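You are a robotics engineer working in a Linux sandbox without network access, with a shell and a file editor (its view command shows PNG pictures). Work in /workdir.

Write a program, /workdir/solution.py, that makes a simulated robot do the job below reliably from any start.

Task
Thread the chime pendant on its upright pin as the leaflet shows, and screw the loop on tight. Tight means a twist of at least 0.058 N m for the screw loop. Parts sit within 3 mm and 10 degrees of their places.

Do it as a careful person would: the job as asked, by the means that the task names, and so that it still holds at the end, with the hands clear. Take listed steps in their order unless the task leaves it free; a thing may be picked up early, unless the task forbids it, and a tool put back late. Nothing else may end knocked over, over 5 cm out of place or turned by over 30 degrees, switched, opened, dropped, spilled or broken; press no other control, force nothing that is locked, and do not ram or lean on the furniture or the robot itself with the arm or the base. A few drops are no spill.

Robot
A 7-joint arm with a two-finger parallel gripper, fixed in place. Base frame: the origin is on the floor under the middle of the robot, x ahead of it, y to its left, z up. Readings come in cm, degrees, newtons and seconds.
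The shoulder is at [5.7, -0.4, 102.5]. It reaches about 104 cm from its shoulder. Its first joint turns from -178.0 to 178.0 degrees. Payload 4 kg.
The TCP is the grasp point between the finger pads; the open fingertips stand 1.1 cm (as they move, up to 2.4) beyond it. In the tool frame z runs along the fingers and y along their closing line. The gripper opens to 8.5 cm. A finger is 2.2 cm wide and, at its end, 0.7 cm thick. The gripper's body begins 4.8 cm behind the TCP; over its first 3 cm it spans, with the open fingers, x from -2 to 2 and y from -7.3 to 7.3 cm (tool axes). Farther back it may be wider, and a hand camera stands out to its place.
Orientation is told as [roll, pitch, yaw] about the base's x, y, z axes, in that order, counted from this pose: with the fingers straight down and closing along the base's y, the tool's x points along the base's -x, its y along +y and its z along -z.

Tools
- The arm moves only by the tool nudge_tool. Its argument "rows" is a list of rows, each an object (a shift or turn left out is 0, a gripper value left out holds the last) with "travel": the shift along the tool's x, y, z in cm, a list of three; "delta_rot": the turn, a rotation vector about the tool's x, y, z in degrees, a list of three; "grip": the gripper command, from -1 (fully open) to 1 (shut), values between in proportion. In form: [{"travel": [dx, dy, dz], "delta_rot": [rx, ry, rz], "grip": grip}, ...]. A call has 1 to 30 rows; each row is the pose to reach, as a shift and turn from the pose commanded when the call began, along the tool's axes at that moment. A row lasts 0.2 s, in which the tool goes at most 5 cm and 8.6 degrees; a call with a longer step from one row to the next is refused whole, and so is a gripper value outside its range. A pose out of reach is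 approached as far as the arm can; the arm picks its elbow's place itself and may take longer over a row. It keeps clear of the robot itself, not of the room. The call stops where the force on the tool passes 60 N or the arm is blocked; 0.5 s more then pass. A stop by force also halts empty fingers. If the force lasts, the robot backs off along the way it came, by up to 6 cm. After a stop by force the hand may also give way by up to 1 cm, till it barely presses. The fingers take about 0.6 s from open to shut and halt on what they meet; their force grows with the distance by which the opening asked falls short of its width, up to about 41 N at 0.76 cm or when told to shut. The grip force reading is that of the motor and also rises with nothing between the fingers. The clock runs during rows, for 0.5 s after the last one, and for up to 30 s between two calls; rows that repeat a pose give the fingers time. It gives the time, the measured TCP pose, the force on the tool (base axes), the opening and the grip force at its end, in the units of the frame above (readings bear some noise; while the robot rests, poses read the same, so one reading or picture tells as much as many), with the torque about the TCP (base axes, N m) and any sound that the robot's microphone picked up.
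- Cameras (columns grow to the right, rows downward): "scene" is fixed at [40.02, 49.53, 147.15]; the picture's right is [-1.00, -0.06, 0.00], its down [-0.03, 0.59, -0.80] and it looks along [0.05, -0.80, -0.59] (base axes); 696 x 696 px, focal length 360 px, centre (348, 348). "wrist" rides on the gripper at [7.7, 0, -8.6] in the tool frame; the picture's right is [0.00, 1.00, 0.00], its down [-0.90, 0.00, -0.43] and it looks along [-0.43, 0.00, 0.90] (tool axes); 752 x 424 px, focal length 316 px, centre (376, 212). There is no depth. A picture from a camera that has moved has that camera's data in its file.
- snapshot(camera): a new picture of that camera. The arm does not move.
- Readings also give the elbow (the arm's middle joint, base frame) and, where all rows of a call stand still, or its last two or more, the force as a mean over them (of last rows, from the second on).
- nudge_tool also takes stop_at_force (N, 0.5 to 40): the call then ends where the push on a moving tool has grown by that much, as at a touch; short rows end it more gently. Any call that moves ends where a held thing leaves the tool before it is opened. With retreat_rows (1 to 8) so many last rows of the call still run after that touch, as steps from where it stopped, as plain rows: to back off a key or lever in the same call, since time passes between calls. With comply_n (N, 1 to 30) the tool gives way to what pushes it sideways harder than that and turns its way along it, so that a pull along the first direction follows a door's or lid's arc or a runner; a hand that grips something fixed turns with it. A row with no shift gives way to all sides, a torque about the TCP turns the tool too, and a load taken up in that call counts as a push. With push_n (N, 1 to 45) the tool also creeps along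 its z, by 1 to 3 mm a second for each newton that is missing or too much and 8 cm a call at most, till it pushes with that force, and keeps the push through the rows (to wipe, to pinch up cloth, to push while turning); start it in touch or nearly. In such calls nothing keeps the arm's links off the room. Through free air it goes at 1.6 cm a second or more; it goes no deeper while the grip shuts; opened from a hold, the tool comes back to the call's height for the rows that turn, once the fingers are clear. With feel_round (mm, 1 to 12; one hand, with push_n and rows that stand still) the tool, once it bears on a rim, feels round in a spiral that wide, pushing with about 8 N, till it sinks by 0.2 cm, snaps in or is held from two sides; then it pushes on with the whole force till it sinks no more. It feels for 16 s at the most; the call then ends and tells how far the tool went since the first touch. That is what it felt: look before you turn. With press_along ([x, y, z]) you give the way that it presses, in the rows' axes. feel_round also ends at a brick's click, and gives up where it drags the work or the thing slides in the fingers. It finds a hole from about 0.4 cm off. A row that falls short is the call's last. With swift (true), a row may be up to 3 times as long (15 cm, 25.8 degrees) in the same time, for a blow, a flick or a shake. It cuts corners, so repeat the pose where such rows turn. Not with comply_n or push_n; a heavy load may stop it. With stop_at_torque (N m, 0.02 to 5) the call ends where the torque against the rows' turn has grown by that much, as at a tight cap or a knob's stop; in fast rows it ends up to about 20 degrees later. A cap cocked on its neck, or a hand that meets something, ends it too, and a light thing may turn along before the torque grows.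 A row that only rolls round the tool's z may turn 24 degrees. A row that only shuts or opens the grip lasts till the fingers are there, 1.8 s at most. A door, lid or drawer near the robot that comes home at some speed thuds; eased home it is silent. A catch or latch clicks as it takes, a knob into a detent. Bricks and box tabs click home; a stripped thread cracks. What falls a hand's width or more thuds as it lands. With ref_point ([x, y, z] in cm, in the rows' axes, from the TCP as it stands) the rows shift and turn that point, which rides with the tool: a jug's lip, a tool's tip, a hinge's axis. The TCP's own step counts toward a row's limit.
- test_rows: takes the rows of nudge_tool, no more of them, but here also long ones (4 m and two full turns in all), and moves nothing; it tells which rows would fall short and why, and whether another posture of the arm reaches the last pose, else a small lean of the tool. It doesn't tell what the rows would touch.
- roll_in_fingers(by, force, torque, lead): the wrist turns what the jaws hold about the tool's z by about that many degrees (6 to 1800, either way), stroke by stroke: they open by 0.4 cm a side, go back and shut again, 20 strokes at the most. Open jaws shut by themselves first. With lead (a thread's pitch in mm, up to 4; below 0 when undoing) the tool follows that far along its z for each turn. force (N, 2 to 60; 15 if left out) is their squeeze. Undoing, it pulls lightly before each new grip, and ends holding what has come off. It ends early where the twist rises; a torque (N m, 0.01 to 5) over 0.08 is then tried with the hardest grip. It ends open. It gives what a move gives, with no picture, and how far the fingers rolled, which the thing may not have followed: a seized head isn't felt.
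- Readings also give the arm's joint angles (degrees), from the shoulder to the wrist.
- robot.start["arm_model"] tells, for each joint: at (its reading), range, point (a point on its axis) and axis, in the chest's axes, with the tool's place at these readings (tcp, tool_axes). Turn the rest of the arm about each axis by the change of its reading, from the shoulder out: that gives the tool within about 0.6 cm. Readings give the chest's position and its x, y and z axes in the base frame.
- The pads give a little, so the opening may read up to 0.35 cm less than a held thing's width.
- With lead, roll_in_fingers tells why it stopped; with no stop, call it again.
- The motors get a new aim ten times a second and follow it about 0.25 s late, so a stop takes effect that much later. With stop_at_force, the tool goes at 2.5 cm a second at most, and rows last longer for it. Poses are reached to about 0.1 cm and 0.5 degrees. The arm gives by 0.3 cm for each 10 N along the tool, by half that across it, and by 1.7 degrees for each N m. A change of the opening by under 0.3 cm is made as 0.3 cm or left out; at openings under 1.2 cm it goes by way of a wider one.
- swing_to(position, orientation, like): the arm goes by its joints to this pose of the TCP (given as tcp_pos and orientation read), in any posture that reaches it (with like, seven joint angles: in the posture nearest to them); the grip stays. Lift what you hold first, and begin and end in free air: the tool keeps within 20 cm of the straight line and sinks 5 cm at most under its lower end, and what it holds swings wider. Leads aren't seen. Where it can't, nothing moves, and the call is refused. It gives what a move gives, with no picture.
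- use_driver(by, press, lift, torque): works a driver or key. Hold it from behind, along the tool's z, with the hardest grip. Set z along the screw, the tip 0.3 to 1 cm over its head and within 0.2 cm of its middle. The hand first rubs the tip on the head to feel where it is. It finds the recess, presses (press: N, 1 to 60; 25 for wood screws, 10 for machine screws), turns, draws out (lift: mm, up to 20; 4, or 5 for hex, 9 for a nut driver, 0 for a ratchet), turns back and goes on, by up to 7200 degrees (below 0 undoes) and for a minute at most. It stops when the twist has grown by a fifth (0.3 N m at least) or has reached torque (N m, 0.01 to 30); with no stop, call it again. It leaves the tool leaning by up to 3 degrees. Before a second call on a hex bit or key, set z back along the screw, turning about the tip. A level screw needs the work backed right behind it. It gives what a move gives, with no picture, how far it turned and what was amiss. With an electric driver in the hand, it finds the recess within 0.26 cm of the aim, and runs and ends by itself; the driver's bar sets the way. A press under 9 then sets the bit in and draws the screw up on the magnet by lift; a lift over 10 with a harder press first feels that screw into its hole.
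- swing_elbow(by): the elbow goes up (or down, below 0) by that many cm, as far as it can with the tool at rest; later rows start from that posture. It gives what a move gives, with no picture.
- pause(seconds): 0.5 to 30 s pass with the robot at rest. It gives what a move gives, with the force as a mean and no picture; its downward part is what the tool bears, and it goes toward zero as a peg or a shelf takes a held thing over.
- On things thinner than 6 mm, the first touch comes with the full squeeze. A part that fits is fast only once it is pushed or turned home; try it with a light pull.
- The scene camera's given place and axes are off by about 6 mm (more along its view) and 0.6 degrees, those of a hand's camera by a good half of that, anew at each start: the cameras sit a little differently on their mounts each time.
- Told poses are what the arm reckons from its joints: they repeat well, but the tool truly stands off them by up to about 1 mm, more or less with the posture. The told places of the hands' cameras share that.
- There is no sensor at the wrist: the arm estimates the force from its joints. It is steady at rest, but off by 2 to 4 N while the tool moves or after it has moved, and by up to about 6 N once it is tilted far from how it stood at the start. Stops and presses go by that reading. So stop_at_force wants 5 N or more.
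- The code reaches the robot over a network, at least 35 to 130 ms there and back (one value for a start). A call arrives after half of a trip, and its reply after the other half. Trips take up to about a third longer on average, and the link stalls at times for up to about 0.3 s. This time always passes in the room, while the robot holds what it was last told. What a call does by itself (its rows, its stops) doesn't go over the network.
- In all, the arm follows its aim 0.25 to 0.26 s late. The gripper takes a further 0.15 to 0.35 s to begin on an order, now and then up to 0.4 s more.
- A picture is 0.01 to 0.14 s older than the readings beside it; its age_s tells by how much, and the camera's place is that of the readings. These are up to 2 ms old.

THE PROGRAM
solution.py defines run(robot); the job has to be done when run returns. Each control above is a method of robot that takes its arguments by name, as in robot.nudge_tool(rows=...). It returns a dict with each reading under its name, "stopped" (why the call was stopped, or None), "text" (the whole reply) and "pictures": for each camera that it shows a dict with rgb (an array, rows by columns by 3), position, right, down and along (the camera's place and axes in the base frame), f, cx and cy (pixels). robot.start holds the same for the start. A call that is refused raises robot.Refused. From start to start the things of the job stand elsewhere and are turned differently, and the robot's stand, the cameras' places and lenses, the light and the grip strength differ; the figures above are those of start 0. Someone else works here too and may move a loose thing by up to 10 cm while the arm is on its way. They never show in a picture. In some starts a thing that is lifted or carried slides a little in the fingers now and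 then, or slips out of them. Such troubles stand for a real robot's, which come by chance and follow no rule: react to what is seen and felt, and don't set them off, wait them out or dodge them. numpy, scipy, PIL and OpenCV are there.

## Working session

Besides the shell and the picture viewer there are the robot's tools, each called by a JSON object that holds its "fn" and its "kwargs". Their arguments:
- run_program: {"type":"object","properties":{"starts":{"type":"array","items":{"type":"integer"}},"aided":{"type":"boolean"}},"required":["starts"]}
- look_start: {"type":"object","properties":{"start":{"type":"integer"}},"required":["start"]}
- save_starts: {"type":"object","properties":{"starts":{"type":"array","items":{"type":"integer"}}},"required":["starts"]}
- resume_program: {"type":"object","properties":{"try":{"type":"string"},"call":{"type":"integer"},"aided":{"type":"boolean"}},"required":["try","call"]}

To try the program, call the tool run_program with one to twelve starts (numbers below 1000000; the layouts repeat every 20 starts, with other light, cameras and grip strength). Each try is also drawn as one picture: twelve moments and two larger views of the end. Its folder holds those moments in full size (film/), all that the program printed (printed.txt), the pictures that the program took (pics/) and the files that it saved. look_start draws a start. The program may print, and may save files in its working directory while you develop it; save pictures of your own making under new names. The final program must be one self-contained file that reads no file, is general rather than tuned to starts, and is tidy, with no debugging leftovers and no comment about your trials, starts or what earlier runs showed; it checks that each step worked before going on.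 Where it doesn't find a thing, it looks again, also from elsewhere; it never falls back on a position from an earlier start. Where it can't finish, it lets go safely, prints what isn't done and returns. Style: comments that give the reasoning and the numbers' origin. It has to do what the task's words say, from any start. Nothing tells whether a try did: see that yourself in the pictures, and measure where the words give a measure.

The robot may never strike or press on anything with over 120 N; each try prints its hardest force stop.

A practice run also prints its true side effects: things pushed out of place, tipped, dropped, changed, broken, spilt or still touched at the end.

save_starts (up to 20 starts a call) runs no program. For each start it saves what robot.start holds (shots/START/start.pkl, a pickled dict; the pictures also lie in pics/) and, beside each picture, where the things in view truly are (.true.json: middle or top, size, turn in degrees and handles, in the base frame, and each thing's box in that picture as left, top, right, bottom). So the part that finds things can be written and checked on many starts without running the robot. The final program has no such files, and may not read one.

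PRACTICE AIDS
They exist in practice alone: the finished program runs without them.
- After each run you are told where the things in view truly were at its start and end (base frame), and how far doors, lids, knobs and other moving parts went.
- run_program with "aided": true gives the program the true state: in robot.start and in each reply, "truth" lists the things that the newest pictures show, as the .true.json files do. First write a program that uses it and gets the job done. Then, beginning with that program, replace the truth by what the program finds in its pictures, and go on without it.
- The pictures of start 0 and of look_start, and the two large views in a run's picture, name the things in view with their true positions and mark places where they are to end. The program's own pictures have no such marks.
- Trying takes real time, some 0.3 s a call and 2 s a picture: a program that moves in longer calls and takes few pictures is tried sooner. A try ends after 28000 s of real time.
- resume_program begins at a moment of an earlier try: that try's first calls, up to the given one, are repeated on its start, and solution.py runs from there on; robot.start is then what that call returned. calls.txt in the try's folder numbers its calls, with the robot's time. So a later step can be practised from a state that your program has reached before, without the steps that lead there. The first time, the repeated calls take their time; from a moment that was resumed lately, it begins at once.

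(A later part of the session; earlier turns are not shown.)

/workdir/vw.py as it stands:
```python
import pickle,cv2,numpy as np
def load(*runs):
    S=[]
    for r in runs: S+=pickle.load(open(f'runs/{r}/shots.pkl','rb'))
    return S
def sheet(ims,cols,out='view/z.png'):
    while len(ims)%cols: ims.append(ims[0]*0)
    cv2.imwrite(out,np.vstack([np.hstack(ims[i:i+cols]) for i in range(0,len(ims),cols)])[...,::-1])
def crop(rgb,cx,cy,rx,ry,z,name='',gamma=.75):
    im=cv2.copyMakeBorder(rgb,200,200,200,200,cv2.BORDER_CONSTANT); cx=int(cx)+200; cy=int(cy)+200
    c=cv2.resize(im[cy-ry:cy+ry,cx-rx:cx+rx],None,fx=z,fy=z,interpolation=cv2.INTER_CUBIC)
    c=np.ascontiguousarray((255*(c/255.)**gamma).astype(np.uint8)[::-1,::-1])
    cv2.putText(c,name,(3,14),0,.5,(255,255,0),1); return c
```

View /workdir/runs/056_start149/film.png

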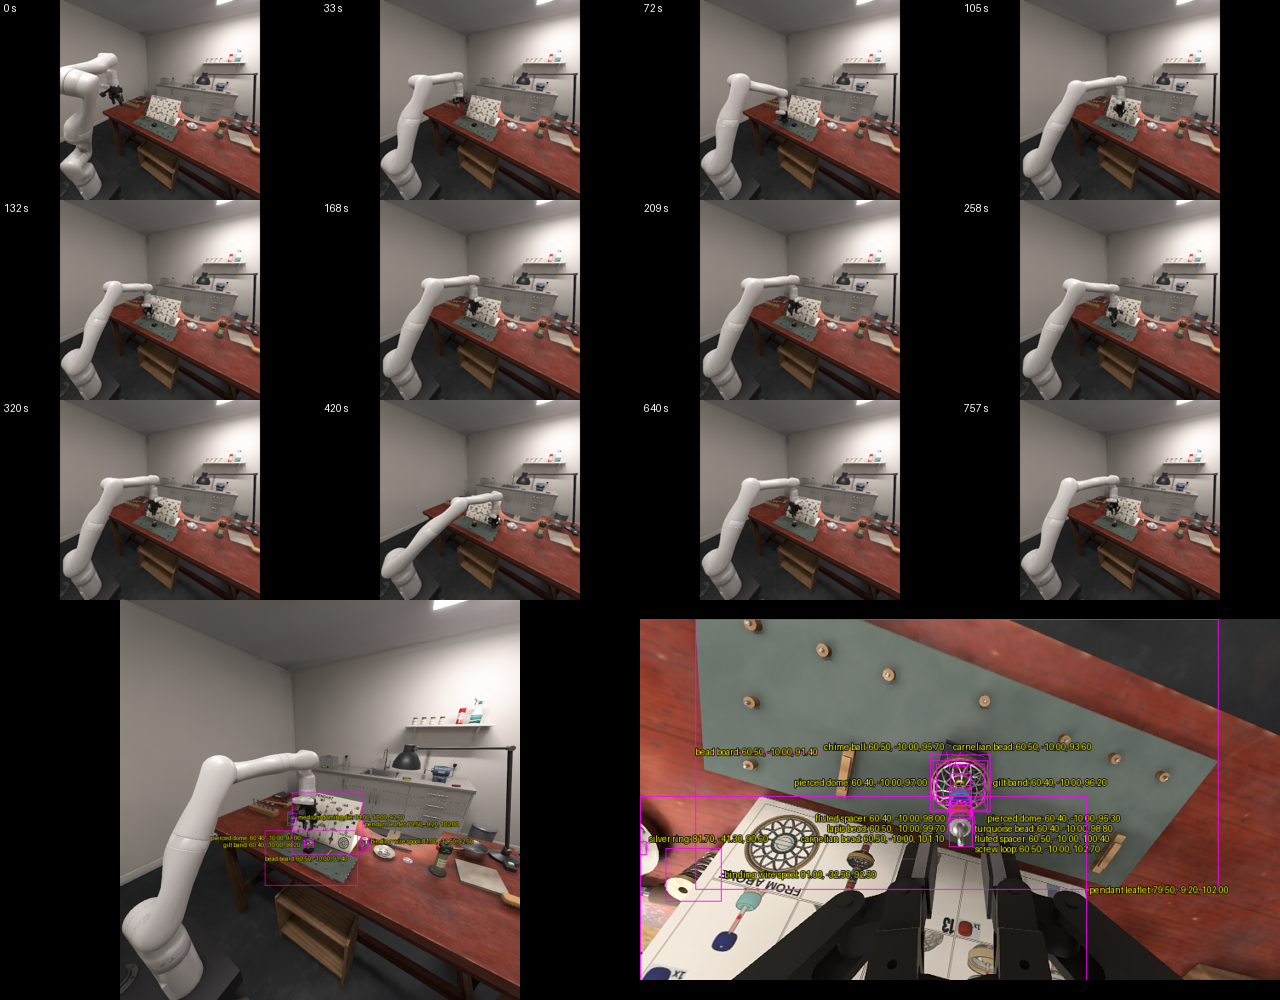

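{"fn": "run_program", "kwargs": {"starts": [150,151,152,153,154,155,156,157,158,159]}}

```text
start 150: the program ran to its end; ended at 730 s after 389 calls; force stops 0; side effects: none; picture: runs/057_start150/film.png
truly, at the start (base frame, cm): carnelian bead middle [45.0, 13.0, 92.3], turned -90.0 degrees; fluted spacer middle [45.0, -3.0, 92.1], turned -90.0 degrees; pierced dome middle [54.5, 15.0, 92.6], turned -90.0 degrees; chime ball middle [45.0, 23.5, 92.6], turned -90.0 degrees; gilt band middle [54.5, 23.5, 92.3], turned -90.0 degrees; pierced dome middle [54.5, -5.0, 92.6], turned -90.0 degrees; fluted spacer middle [45.0, -8.2, 92.1], turned -90.0 degrees; turquoise bead middle [50.9, -13.5, 92.4], turned -90.0 degrees; lapis bead middle [45.0, 18.2, 92.3], turned -90.0 degrees; fluted spacer middle [45.0, -13.5, 92.1], turned -90.0 degrees; carnelian bead middle [56.7, -13.5, 92.3], turned -90.0 degrees; screw loop middle [44.3, 5.0, 93.0], turned -90.0 degrees; pendant pin middle [50.5, 5.0, 96.8], turned -90.0 degrees; bead board middle [50.5, 5.0, 91.4], turned -90.0 degrees; pendant leaflet middle [69.5, 5.8, 102.0], turned -90.0 degrees; binding wire spool middle [71.0, -17.5, 92.5], turned -90.0 degrees
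truly, at the end (base frame, cm): fluted spacer middle [50.5, 5.0, 100.4], turned -18.0 degrees; pierced dome middle [50.5, 5.0, 95.3], turned -31.0 degrees; chime ball middle [50.5, 4.9, 95.7], turned -53.0 degrees; gilt band middle [50.6, 5.0, 96.2], turned -41.0 degrees; pierced dome middle [50.6, 5.0, 97.0], turned -9.0 degrees; fluted spacer middle [50.5, 5.0, 94.3], turned -9.0 degrees; turquoise bead middle [50.6, 5.0, 98.8], turned -4.0 degrees; lapis bead middle [50.6, 5.0, 99.7], turned -49.0 degrees; fluted spacer middle [50.6, 4.9, 98.0], turned 1.0 degrees; carnelian bead middle [50.5, 5.0, 101.1], turned -20.0 degrees; screw loop middle [50.5, 5.0, 102.7], turned 42.0 degrees; bead board middle [50.5, 5.0, 91.4], turned -90.0 degrees; pendant leaflet middle [69.5, 5.8, 102.0], turned -90.0 degrees; binding wire spool middle [71.0, -17.5, 92.5], turned -90.0 degrees; medium doming die middle [71.0, 32.0, 92.6], turned -90.0 degrees; chain-nose pliers handle middle [88.6, 10.5, 90.4], turned to 0.0 degrees (shut 0.0, open 28.0)
truly, parts that move: chain-nose pliers handle turns from 0 (shut) to 28 (open) degrees: 0 at the start, 0 to 0 on the way, 0 at the end; sweeps drawer slides from 0 (shut) to 260 (open) mm: 0 at the start, 0 to 0 on the way, 0 at the end
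The pendant is threaded and its loop is tight.

start 151: the program ran to its end; ended at 771 s after 411 calls; force stops 0; side effects: none; picture: runs/057_start151/film.png
truly, at the start (base frame, cm): carnelian bead middle [50.0, 13.0, 92.3], turned -90.0 degrees; fluted spacer middle [50.0, -3.0, 92.1], turned -90.0 degrees; pierced dome middle [59.5, 15.0, 92.6], turned -90.0 degrees; chime ball middle [50.0, 23.5, 92.6], turned -90.0 degrees; gilt band middle [59.5, 23.5, 92.3], turned -90.0 degrees; pierced dome middle [59.5, -5.0, 92.6], turned -90.0 degrees; fluted spacer middle [50.0, -8.2, 92.1], turned -90.0 degrees; turquoise bead middle [55.9, -13.5, 92.4], turned -90.0 degrees; lapis bead middle [50.0, 18.2, 92.3], turned -90.0 degrees; fluted spacer middle [50.0, -13.5, 92.1], turned -90.0 degrees; carnelian bead middle [61.7, -13.5, 92.3], turned -90.0 degrees; screw loop middle [49.3, 5.0, 93.0], turned -90.0 degrees; bead board middle [55.5, 5.0, 91.4], turned -90.0 degrees
truly, at the end (base frame, cm): carnelian bead middle [55.5, 5.1, 101.1], turned -47.0 degrees; fluted spacer middle [55.5, 5.0, 94.3], turned -5.0 degrees; pierced dome middle [55.5, 5.1, 95.3], turned -31.0 degrees; chime ball middle [55.5, 5.0, 95.7], turned -47.0 degrees; gilt band middle [55.6, 5.1, 96.2], turned -39.0 degrees; pierced dome middle [55.5, 5.1, 97.0], turned -9.0 degrees; fluted spacer middle [55.5, 5.0, 98.0], turned -5.0 degrees; turquoise bead middle [55.5, 5.1, 98.8], turned -8.0 degrees; lapis bead middle [55.5, 5.1, 99.7], turned -46.0 degrees; fluted spacer middle [55.5, 5.0, 100.4], turned -14.0 degrees; screw loop middle [55.5, 5.0, 102.7], turned 50.0 degrees; bead board middle [55.5, 5.0, 91.4], turned -90.0 degrees; pendant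 leaflet middle [74.5, 5.8, 102.0], turned -90.0 degrees; binding wire spool middle [76.0, -17.5, 92.5], turned -90.0 degrees; hand file middle [83.0, -27.5, 91.1], turned -86.0 degrees; parts dish middle [75.5, -28.0, 90.9], turned -90.0 degrees
truly, parts that move: spark button slides from 0 (shut) to 5 (open) mm: -0 at the start, -0 to -0 on the way, -0 at the end; sweeps drawer slides from 0 (shut) to 260 (open) mm: 0 at the start, 0 to 0 on the way, 0 at the end; gas knob turns from 0 (shut) to 90 (open) degrees: 0 at the start, 0 to 0 on the way, 0 at the end
The pendant is threaded and its loop is tight.

start 152: the program ran to its end; ended at 705 s after 384 calls; force stops 0; side effects: none; picture: runs/057_start152/film.png
truly, at the start (base frame, cm): carnelian bead middle [50.0, 3.0, 92.3], turned -90.0 degrees; fluted spacer middle [50.0, -13.0, 92.1], turned -90.0 degrees; pierced dome middle [59.5, 5.0, 92.6], turned -90.0 degrees; chime ball middle [50.0, 13.5, 92.6], turned -90.0 degrees; gilt band middle [59.5, 13.5, 92.3], turned -90.0 degrees; pierced dome middle [59.5, -15.0, 92.6], turned -90.0 degrees; fluted spacer middle [50.0, -18.2, 92.1], turned -90.0 degrees; turquoise bead middle [55.9, -23.5, 92.4], turned -90.0 degrees; lapis bead middle [50.0, 8.2, 92.3], turned -90.0 degrees; fluted spacer middle [50.0, -23.5, 92.1], turned -90.0 degrees; carnelian bead middle [61.7, -23.5, 92.3], turned -90.0 degrees; screw loop middle [49.3, -5.0, 93.0], turned -90.0 degrees; pendant pin middle [55.5, -5.0, 96.8], turned -90.0 degrees; bead board middle [55.5, -5.0, 91.4], turned -90.0 degrees; pendant leaflet middle [74.5, -4.2, 102.0], turned -90.0 degrees
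truly, at the end (base frame, cm): fluted spacer middle [55.5, -5.0, 94.3], turned -13.0 degrees; pierced dome middle [55.6, -5.0, 95.3], turned -31.0 degrees; chime ball middle [55.4, -5.0, 95.7], turned -36.0 degrees; gilt band middle [55.6, -5.1, 96.2], turned -40.0 degrees; pierced dome middle [55.5, -5.0, 97.0], turned -11.0 degrees; fluted spacer middle [55.5, -5.1, 98.0], turned -3.0 degrees; turquoise bead middle [55.5, -5.1, 98.8], turned -2.0 degrees; lapis bead middle [55.5, -5.1, 99.7], turned -47.0 degrees; fluted spacer middle [55.5, -5.1, 100.4], turned -8.0 degrees; carnelian bead middle [55.5, -5.1, 101.1], turned -18.0 degrees; screw loop middle [55.5, -5.0, 102.7], turned 102.0 degrees; bead board middle [55.5, -5.0, 91.4], turned -90.0 degrees; pendant leaflet middle [74.5, -4.2, 102.0], turned -90.0 degrees; binding wire spool middle [76.0, -27.5, 92.5], turned -90.0 degrees; silver ring middle [74.3, -36.3, 90.6], turned -90.0 degrees; silver ring middle [76.7, -36.3, 90.6], turned -90.0 degrees
The pendant is threaded and its loop is tight.

start 153: the program ran to its end; ended at 714 s after 394 calls; force stops 0; side effects: none; picture: runs/057_start153/film.png
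truly, at the start (base frame, cm): carnelian bead middle [45.0, -2.0, 92.3], turned -90.0 degrees; fluted spacer middle [45.0, -18.0, 92.1], turned -90.0 degrees; pierced dome middle [54.5, 0.0, 92.6], turned -90.0 degrees; chime ball middle [45.0, 8.5, 92.6], turned -90.0 degrees; gilt band middle [54.5, 8.5, 92.3], turned -90.0 degrees; pierced dome middle [54.5, -20.0, 92.6], turned -90.0 degrees; fluted spacer middle [45.0, -23.2, 92.1], turned -90.0 degrees; turquoise bead middle [50.9, -28.5, 92.4], turned -90.0 degrees; lapis bead middle [45.0, 3.2, 92.3], turned -90.0 degrees; fluted spacer middle [45.0, -28.5, 92.1], turned -90.0 degrees; carnelian bead middle [56.7, -28.5, 92.3], turned -90.0 degrees; screw loop middle [44.3, -10.0, 93.0], turned -90.0 degrees; pendant pin middle [50.5, -10.0, 96.8], turned -90.0 degrees; bead board middle [50.5, -10.0, 91.4], turned -90.0 degrees
truly, at the end (base frame, cm): carnelian bead middle [50.5, -10.0, 93.6], turned -24.0 degrees; fluted spacer middle [50.5, -10.0, 100.4], turned -18.0 degrees; pierced dome middle [50.5, -10.0, 95.3], turned -35.0 degrees; chime ball middle [50.5, -10.0, 95.7], turned -46.0 degrees; gilt band middle [50.6, -10.0, 96.2], turned -44.0 degrees; pierced dome middle [50.5, -10.0, 97.0], turned -12.0 degrees; fluted spacer middle [50.5, -10.0, 94.3], turned -5.0 degrees; turquoise bead middle [50.5, -10.0, 98.8], turned -8.0 degrees; lapis bead middle [50.5, -10.0, 99.7], turned -47.0 degrees; fluted spacer middle [50.5, -10.0, 98.0], turned -7.0 degrees; carnelian bead middle [50.5, -10.0, 101.1], turned -21.0 degrees; screw loop middle [50.5, -10.0, 102.7], turned 28.0 degrees; bead board middle [50.5, -10.0, 91.4], turned -90.0 degrees; pendant leaflet middle [69.5, -9.2, 102.0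], turned -90.0 degrees; binding wire spool middle [71.0, -32.5, 92.5], turned -90.0 degrees; silver ring middle [69.3, -41.3, 90.6], turned -90.0 degrees
The pendant is threaded and its loop is tight.

start 154: the program ran to its end; ended at 729 s after 402 calls; force stops 0; side effects: none; picture: runs/057_start154/film.png
truly, at the start (base frame, cm): carnelian bead middle [45.0, 3.0, 92.3], turned -90.0 degrees; fluted spacer middle [45.0, -13.0, 92.1], turned -90.0 degrees; pierced dome middle [54.5, 5.0, 92.6], turned -90.0 degrees; chime ball middle [45.0, 13.5, 92.6], turned -90.0 degrees; gilt band middle [54.5, 13.5, 92.3], turned -90.0 degrees; pierced dome middle [54.5, -15.0, 92.6], turned -90.0 degrees; fluted spacer middle [45.0, -18.2, 92.1], turned -90.0 degrees; turquoise bead middle [50.9, -23.5, 92.4], turned -90.0 degrees; lapis bead middle [45.0, 8.2, 92.3], turned -90.0 degrees; fluted spacer middle [45.0, -23.5, 92.1], turned -90.0 degrees; carnelian bead middle [56.7, -23.5, 92.3], turned -90.0 degrees; screw loop middle [44.3, -5.0, 93.0], turned -90.0 degrees; pendant pin middle [50.5, -5.0, 96.8], turned -90.0 degrees; bead board middle [50.5, -5.0, 91.4], turned -90.0 degrees; pendant leaflet middle [69.5, -4.2, 102.0], turned -90.0 degrees; medium doming die middle [71.0, 22.0, 92.6], turned -90.0 degrees
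truly, at the end (base frame, cm): fluted spacer middle [50.5, -5.1, 94.3], turned -11.0 degrees; pierced dome middle [50.5, -5.0, 95.3], turned -31.0 degrees; chime ball middle [50.5, -5.0, 95.7], turned -31.0 degrees; gilt band middle [50.5, -5.0, 96.2], turned -42.0 degrees; pierced dome middle [50.5, -5.0, 97.0], turned -10.0 degrees; fluted spacer middle [50.5, -5.0, 98.0], turned -14.0 degrees; turquoise bead middle [50.5, -5.0, 98.8], turned -1.0 degrees; lapis bead middle [50.5, -5.0, 99.7], turned -48.0 degrees; fluted spacer middle [50.5, -5.0, 100.4], turned -8.0 degrees; carnelian bead middle [50.5, -5.0, 101.1], turned -12.0 degrees; screw loop middle [50.5, -5.0, 102.7], turned 109.0 degrees; bead board middle [50.5, -5.0, 91.4], turned -90.0 degrees; pendant leaflet middle [69.5, -4.2, 102.0], turned -90.0 degrees; binding wire spool middle [71.0, -27.5, 92.5], turned -90.0 degrees; silver ring middle [69.3, -36.3, 90.6], turned -90.0 degrees; hand file middle [78.0, -37.5, 91.1], turned -86.0 degrees
truly, parts that move: spark button slides from 0 (shut) to 5 (open) mm: -0 at the start, -0 to -0 on the way, -0 at the end
The pendant is threaded and its loop is tight.

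start 155: the program ran to its end; ended at 710 s after 394 calls; force stops 0; side effects: none; picture: runs/057_start155/film.png
truly, at the start (base frame, cm): fluted spacer middle [55.0, -18.0, 92.1], turned -90.0 degrees; pierced dome middle [64.5, 0.0, 92.6], turned -90.0 degrees; chime ball middle [55.0, 8.5, 92.6], turned -90.0 degrees; gilt band middle [64.5, 8.5, 92.3], turned -90.0 degrees; pierced dome middle [64.5, -20.0, 92.6], turned -90.0 degrees; fluted spacer middle [55.0, -23.2, 92.1], turned -90.0 degrees; turquoise bead middle [60.9, -28.5, 92.4], turned -90.0 degrees; lapis bead middle [55.0, 3.2, 92.3], turned -90.0 degrees; fluted spacer middle [55.0, -28.5, 92.1], turned -90.0 degrees; carnelian bead middle [66.7, -28.5, 92.3], turned -90.0 degrees; pendant pin middle [60.5, -10.0, 96.8], turned -90.0 degrees
truly, at the end (base frame, cm): fluted spacer middle [60.5, -10.0, 94.3], turned -4.0 degrees; pierced dome middle [60.6, -10.0, 95.3], turned -32.0 degrees; chime ball middle [60.5, -10.0, 95.7], turned -46.0 degrees; gilt band middle [60.6, -10.0, 96.2], turned -38.0 degrees; pierced dome middle [60.5, -10.0, 97.0], turned -12.0 degrees; fluted spacer middle [60.6, -10.0, 98.0], turned -1.0 degrees; turquoise bead middle [60.6, -10.0, 98.8], turned -5.0 degrees; lapis bead middle [60.5, -10.1, 99.7], turned -41.0 degrees; fluted spacer middle [60.5, -10.1, 100.4], turned -11.0 degrees; carnelian bead middle [60.5, -10.1, 101.1], turned -17.0 degrees; screw loop middle [60.5, -10.0, 102.7], turned 43.0 degrees; bead board middle [60.5, -10.0, 91.4], turned -90.0 degrees; pendant leaflet middle [79.5, -9.2, 102.0], turned -90.0 degrees; binding wire spool middle [81.0, -32.5, 92.5], turned -90.0 degrees; medium doming die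 middle [81.0, 17.0, 92.6], turned -90.0 degrees; silver ring middle [79.3, -41.3, 90.6], turned -90.0 degrees
The pendant is threaded and its loop is tight.

start 156: the program ran to its end; ended at 713 s after 394 calls; force stops 0; side effects: none; picture: runs/057_start156/film.png
truly, at the start (base frame, cm): carnelian bead middle [45.0, -2.0, 92.3], turned -90.0 degrees; fluted spacer middle [45.0, -18.0, 92.1], turned -90.0 degrees; pierced dome middle [54.5, 0.0, 92.6], turned -90.0 degrees; chime ball middle [45.0, 8.5, 92.6], turned -90.0 degrees; gilt band middle [54.5, 8.5, 92.3], turned -90.0 degrees; pierced dome middle [54.5, -20.0, 92.6], turned -90.0 degrees; fluted spacer middle [45.0, -23.2, 92.1], turned -90.0 degrees; turquoise bead middle [50.9, -28.5, 92.4], turned -90.0 degrees; lapis bead middle [45.0, 3.2, 92.3], turned -90.0 degrees; fluted spacer middle [45.0, -28.5, 92.1], turned -90.0 degrees; carnelian bead middle [56.7, -28.5, 92.3], turned -90.0 degrees; screw loop middle [44.3, -10.0, 93.0], turned -90.0 degrees; pendant pin middle [50.5, -10.0, 96.8], turned -90.0 degrees; bead board middle [50.5, -10.0, 91.4], turned -90.0 degrees
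truly, at the end (base frame, cm): fluted spacer middle [50.6, -10.0, 94.3], turned -3.0 degrees; pierced dome middle [50.5, -10.0, 95.3], turned -33.0 degrees; chime ball middle [50.5, -10.0, 95.7], turned -47.0 degrees; gilt band middle [50.6, -10.0, 96.2], turned -42.0 degrees; pierced dome middle [50.5, -10.0, 97.0], turned -9.0 degrees; fluted spacer middle [50.5, -10.0, 98.0], turned -2.0 degrees; turquoise bead middle [50.6, -10.0, 98.8], turned -5.0 degrees; lapis bead middle [50.5, -10.0, 99.7], turned -45.0 degrees; fluted spacer middle [50.6, -10.0, 100.4], turned -11.0 degrees; carnelian bead middle [50.6, -10.0, 101.1], turned -15.0 degrees; screw loop middle [50.5, -10.0, 102.7], turned 101.0 degrees; bead board middle [50.5, -10.0, 91.4], turned -90.0 degrees; pendant leaflet middle [69.5, -9.2, 102.0], turned -90.0 degrees; binding wire spool middle [71.0, -32.5, 92.5], turned -90.0 degrees; hand file middle [78.0, -42.5, 91.1], turned -86.0 degrees; parts dish middle [70.5, -43.0, 90.9], turned -90.0 degrees
truly, parts that move: spark button slides from 0 (shut) to 5 (open) mm: -0 at the start, -0 to -0 on the way, -0 at the end
The pendant is threaded and its loop is tight.

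start 157: the program ran to its end; ended at 710 s after 402 calls; force stops 0; side effects: none; picture: runs/057_start157/film.png
truly, at the start (base frame, cm): carnelian bead middle [45.0, 3.0, 92.3], turned -90.0 degrees; fluted spacer middle [45.0, -13.0, 92.1], turned -90.0 degrees; pierced dome middle [54.5, 5.0, 92.6], turned -90.0 degrees; chime ball middle [45.0, 13.5, 92.6], turned -90.0 degrees; gilt band middle [54.5, 13.5, 92.3], turned -90.0 degrees; pierced dome middle [54.5, -15.0, 92.6], turned -90.0 degrees; fluted spacer middle [45.0, -18.2, 92.1], turned -90.0 degrees; turquoise bead middle [50.9, -23.5, 92.4], turned -90.0 degrees; lapis bead middle [45.0, 8.2, 92.3], turned -90.0 degrees; fluted spacer middle [45.0, -23.5, 92.1], turned -90.0 degrees; carnelian bead middle [56.7, -23.5, 92.3], turned -90.0 degrees; screw loop middle [44.3, -5.0, 93.0], turned -90.0 degrees; pendant pin middle [50.5, -5.0, 96.8], turned -90.0 degrees; bead board middle [50.5, -5.0, 91.4], turned -90.0 degrees; pendant leaflet middle [69.5, -4.2, 102.0], turned -90.0 degrees; binding wire spool middle [71.0, -27.5, 92.5], turned -90.0 degrees
truly, at the end (base frame, cm): carnelian bead middle [50.6, -5.0, 93.6], turned -31.0 degrees; fluted spacer middle [50.5, -5.0, 100.4], turned -23.0 degrees; pierced dome middle [50.5, -5.0, 95.3], turned -31.0 degrees; chime ball middle [50.5, -5.0, 95.7], turned -43.0 degrees; gilt band middle [50.6, -5.1, 96.2], turned -42.0 degrees; pierced dome middle [50.5, -5.0, 97.0], turned -10.0 degrees; fluted spacer middle [50.5, -5.0, 98.0], turned 1.0 degrees; turquoise bead middle [50.5, -5.0, 98.8], turned -4.0 degrees; lapis bead middle [50.5, -5.0, 99.7], turned -51.0 degrees; fluted spacer middle [50.5,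 -5.0, 94.3], turned 1.0 degrees; carnelian bead middle [50.5, -5.0, 101.1], turned -18.0 degrees; screw loop middle [50.5, -5.0, 102.7], turned 85.0 degrees; bead board middle [50.5, -5.0, 91.4], turned -90.0 degrees; pendant leaflet middle [69.5, -4.2, 102.0], turned -90.0 degrees; binding wire spool middle [71.0, -27.5, 92.5], turned -90.0 degrees; medium doming die middle [71.0, 22.0, 92.6], turned -90.0 degrees
truly, parts that move: spark button slides from 0 (shut) to 5 (open) mm: -0 at the start, -0 to -0 on the way, -0 at the end; gas knob turns from 0 (shut) to 90 (open) degrees: 0 at the start, 0 to 0 on the way, 0 at the end
The pendant is threaded and its loop is tight.

start 158: the program ran to its end; ended at 854 s after 487 calls; force stops 0; side effects: none; picture: runs/057_start158/film.png
truly, at the start (base frame, cm): fluted spacer middle [55.0, -18.0, 92.1], turned -90.0 degrees; pierced dome middle [64.5, 0.0, 92.6], turned -90.0 degrees; chime ball middle [55.0, 8.5, 92.6], turned -90.0 degrees; gilt band middle [64.5, 8.5, 92.3], turned -90.0 degrees; pierced dome middle [64.5, -20.0, 92.6], turned -90.0 degrees; fluted spacer middle [55.0, -23.2, 92.1], turned -90.0 degrees; turquoise bead middle [60.9, -28.5, 92.4], turned -90.0 degrees; lapis bead middle [55.0, 3.2, 92.3], turned -90.0 degrees; fluted spacer middle [55.0, -28.5, 92.1], turned -90.0 degrees; carnelian bead middle [66.7, -28.5, 92.3], turned -90.0 degrees
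truly, at the end (base frame, cm): carnelian bead middle [60.5, -10.0, 93.6], turned -25.0 degrees; pierced dome middle [60.5, -10.0, 95.3], turned -31.0 degrees; chime ball middle [60.5, -10.0, 95.7], turned -47.0 degrees; gilt band middle [60.4, -9.9, 96.2], turned -128.0 degrees; pierced dome middle [60.5, -10.0, 97.0], turned -13.0 degrees; fluted spacer middle [60.5, -10.0, 98.0], turned -4.0 degrees; turquoise bead middle [60.5, -10.0, 98.8], turned -6.0 degrees; lapis bead middle [60.5, -9.9, 99.7], turned -43.0 degrees; fluted spacer middle [60.5, -9.9, 100.4], turned -10.0 degrees; carnelian bead middle [60.5, -9.9, 101.1], turned -11.0 degrees; screw loop middle [60.5, -10.0, 102.7], turned 40.0 degrees; bead board middle [60.5, -10.0, 91.4], turned -90.0 degrees; pendant leaflet middle [79.5, -9.2, 102.0], turned -90.0 degrees; binding wire spool middle [81.0, -32.5, 92.5], turned -90.0 degrees; medium doming die middle [81.0, 17.0, 92.6], turned -90.0 degrees; hand file middle [88.0, -42.5, 91.1], turned -86.0 degrees
truly, parts that move: chain-nose pliers handle turns from 0 (shut) to 28 (open) degrees: 0 at the start, 0 to 0 on the way, 0 at the end
Step 5, gilt band: it has to be set down for a better grip.
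The pendant is threaded and its loop is tight.

start 159: the program ran to its end; ended at 741 s after 394 calls; force stops 0; side effects: none; picture: runs/057_start159/film.png
truly, at the start (base frame, cm): carnelian bead middle [55.0, -2.0, 92.3], turned -90.0 degrees; fluted spacer middle [55.0, -18.0, 92.1], turned -90.0 degrees; pierced dome middle [64.5, 0.0, 92.6], turned -90.0 degrees; chime ball middle [55.0, 8.5, 92.6], turned -90.0 degrees; gilt band middle [64.5, 8.5, 92.3], turned -90.0 degrees; pierced dome middle [64.5, -20.0, 92.6], turned -90.0 degrees; fluted spacer middle [55.0, -23.2, 92.1], turned -90.0 degrees; turquoise bead middle [60.9, -28.5, 92.4], turned -90.0 degrees; lapis bead middle [55.0, 3.2, 92.3], turned -90.0 degrees; fluted spacer middle [55.0, -28.5, 92.1], turned -90.0 degrees; carnelian bead middle [66.7, -28.5, 92.3], turned -90.0 degrees; screw loop middle [54.3, -10.0, 93.0], turned -90.0 degrees; pendant pin middle [60.5, -10.0, 96.8], turned -90.0 degrees; bead board middle [60.5, -10.0, 91.4], turned -90.0 degrees
truly, at the end (base frame, cm): fluted spacer middle [60.4, -10.0, 94.3], turned -10.0 degrees; pierced dome middle [60.5, -10.0, 95.3], turned -31.0 degrees; chime ball middle [60.5, -10.1, 95.7], turned -42.0 degrees; gilt band middle [60.5, -10.0, 96.2], turned -38.0 degrees; pierced dome middle [60.5, -10.0, 97.0], turned -12.0 degrees; fluted spacer middle [60.5, -10.0, 98.0], turned -2.0 degrees; turquoise bead middle [60.5, -10.0, 98.8], turned -4.0 degrees; lapis bead middle [60.5, -10.0, 99.7], turned -41.0 degrees; fluted spacer middle [60.5, -10.0, 100.4], turned -10.0 degrees; carnelian bead middle [60.5, -10.0, 101.1], turned -14.0 degrees; screw loop middle [60.5, -10.0, 102.7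], turned 46.0 degrees; bead board middle [60.5, -10.0, 91.4], turned -90.0 degrees; pendant leaflet middle [79.5, -9.2, 102.0], turned -90.0 degrees; binding wire spool middle [81.0, -32.5, 92.5], turned -90.0 degrees; medium doming die middle [81.0, 17.0, 92.6], turned -90.0 degrees; hand file middle [88.0, -42.5, 91.1], turned -86.0 degrees
truly, parts that move: spark button slides from 0 (shut) to 5 (open) mm: -0 at the start, -0 to -0 on the way, -0 at the end; gas knob turns from 0 (shut) to 90 (open) degrees: 0 at the start, 0 to 0 on the way, 0 at the end; sweeps drawer slides from 0 (shut) to 260 (open) mm: 0 at the start, 0 to 0 on the way, 0 at the end
The pendant is threaded and its loop is tight.
```

```bash
cd /workdir && cmp solution.py final_b.py && echo same; grep -n -i "trial\|earlier\|practi\|debug\|truth\|open(\|pickle\|environ\|TODO\| start" solution.py; grep -n "print(" solution.py; python - <<'E'
import ast,re
s=open('solution.py').read(); t=ast.parse(s)
names=[n.name for n in ast.walk(t) if isinstance(n,(ast.FunctionDef,ast.ClassDef))]+[x.id for n in t.body if isinstance(n,ast.Assign) for tg in n.targets for x in ast.walk(tg) if isinstance(x,ast.Name)]+[a.asname or a.name for n in t.body if isinstance(n,(ast.Import,ast.ImportFrom)) for a in n.names]
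print('unused:',[n for n in names if len(re.findall(r'\b'+n+r'\b',s))<2])
E
tail -42 solution.py; ls runs/057_start158/pics | tail -4
```

```text
same
1409:                print(f'Step {self.done + 1}, {kind.name}: {mishap}.')
1423:        print('The pendant is threaded and its loop is tight.')
1425:        print(f'Stopped: {failure}. Not done:', ', '.join(kind.name for kind in job.wanted()))
unused: []
            part = self.search(kind, near)
            return self.seek_hole(part) if kind is BALL else part
        self.loose.remove(same[0])
        return same[0]

    def add(self, kind, foot):
        """One step of the leaflet, begun anew after any mishap."""
        near, self.misses = None, 0
        for self.tries in range(16):
            try:
                level = None
                if not (kind is LOOP and self.tries and self.loop_on_pin(foot)):    # from a try that was broken off
                    self.pick(self.next_part(kind, near))
                    level = self.thread(0.3 if kind is LOOP else 0.5)
                if kind is LOOP:
                    self.tighten(self.screw(level, foot), foot)
                    return
                self.slide_down(level, foot)
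                near = self.pin.centre
            except Mishap as mishap:
                print(f'Step {self.done + 1}, {kind.name}: {mishap}.')
                near = self.recover()
            if apart(near, self.pin.centre) < 4 and kind is not LOOP and self.seated(kind, foot):
                return
        raise Failure(f'the {kind.name} could not be brought to its place')


def run(robot):
    job = Job(robot)
    try:
        job.prepare(job.overview())
        for step in LEAFLET:
            job.add(*step)
            job.done += 1
        print('The pendant is threaded and its loop is tight.')
    except (Failure, Mishap, robot.Refused) as failure:
        print(f'Stopped: {failure}. Not done:', ', '.join(kind.name for kind in job.wanted()))
        with contextlib.suppress(Failure, Mishap, robot.Refused):
            if job.pin:
                job.recover()
            else:    # the hand is empty
                job.arm.rise(job.arm.position[2] + 10)
460_wrist.json
460_wrist.png
462_wrist.json
462_wrist.png
```

```bash
cd /workdir && cat > u40.py <<'E'
import glob,cv2,json,numpy as np
from vw import sheet
ims=[]
for d in sorted(glob.glob('runs/056_*')+glob.glob('runs/057_*')):
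    F=sorted(glob.glob(d+'/pics/*wrist.png'),key=lambda f:int(f.split('/')[-1].split('_')[0]))
    im=cv2.imread(F[-2])[...,::-1]
    c=cv2.resize(np.ascontiguousarray(im[60:270,296:456]),None,fx=1.2,fy=1.2,interpolation=cv2.INTER_CUBIC)
    cv2.putText(c,d[-3:],(3,14),0,.5,(255,255,0),1); ims.append(c)
sheet(ims,7)
E
python u40.py
```

```text
(no output)
```

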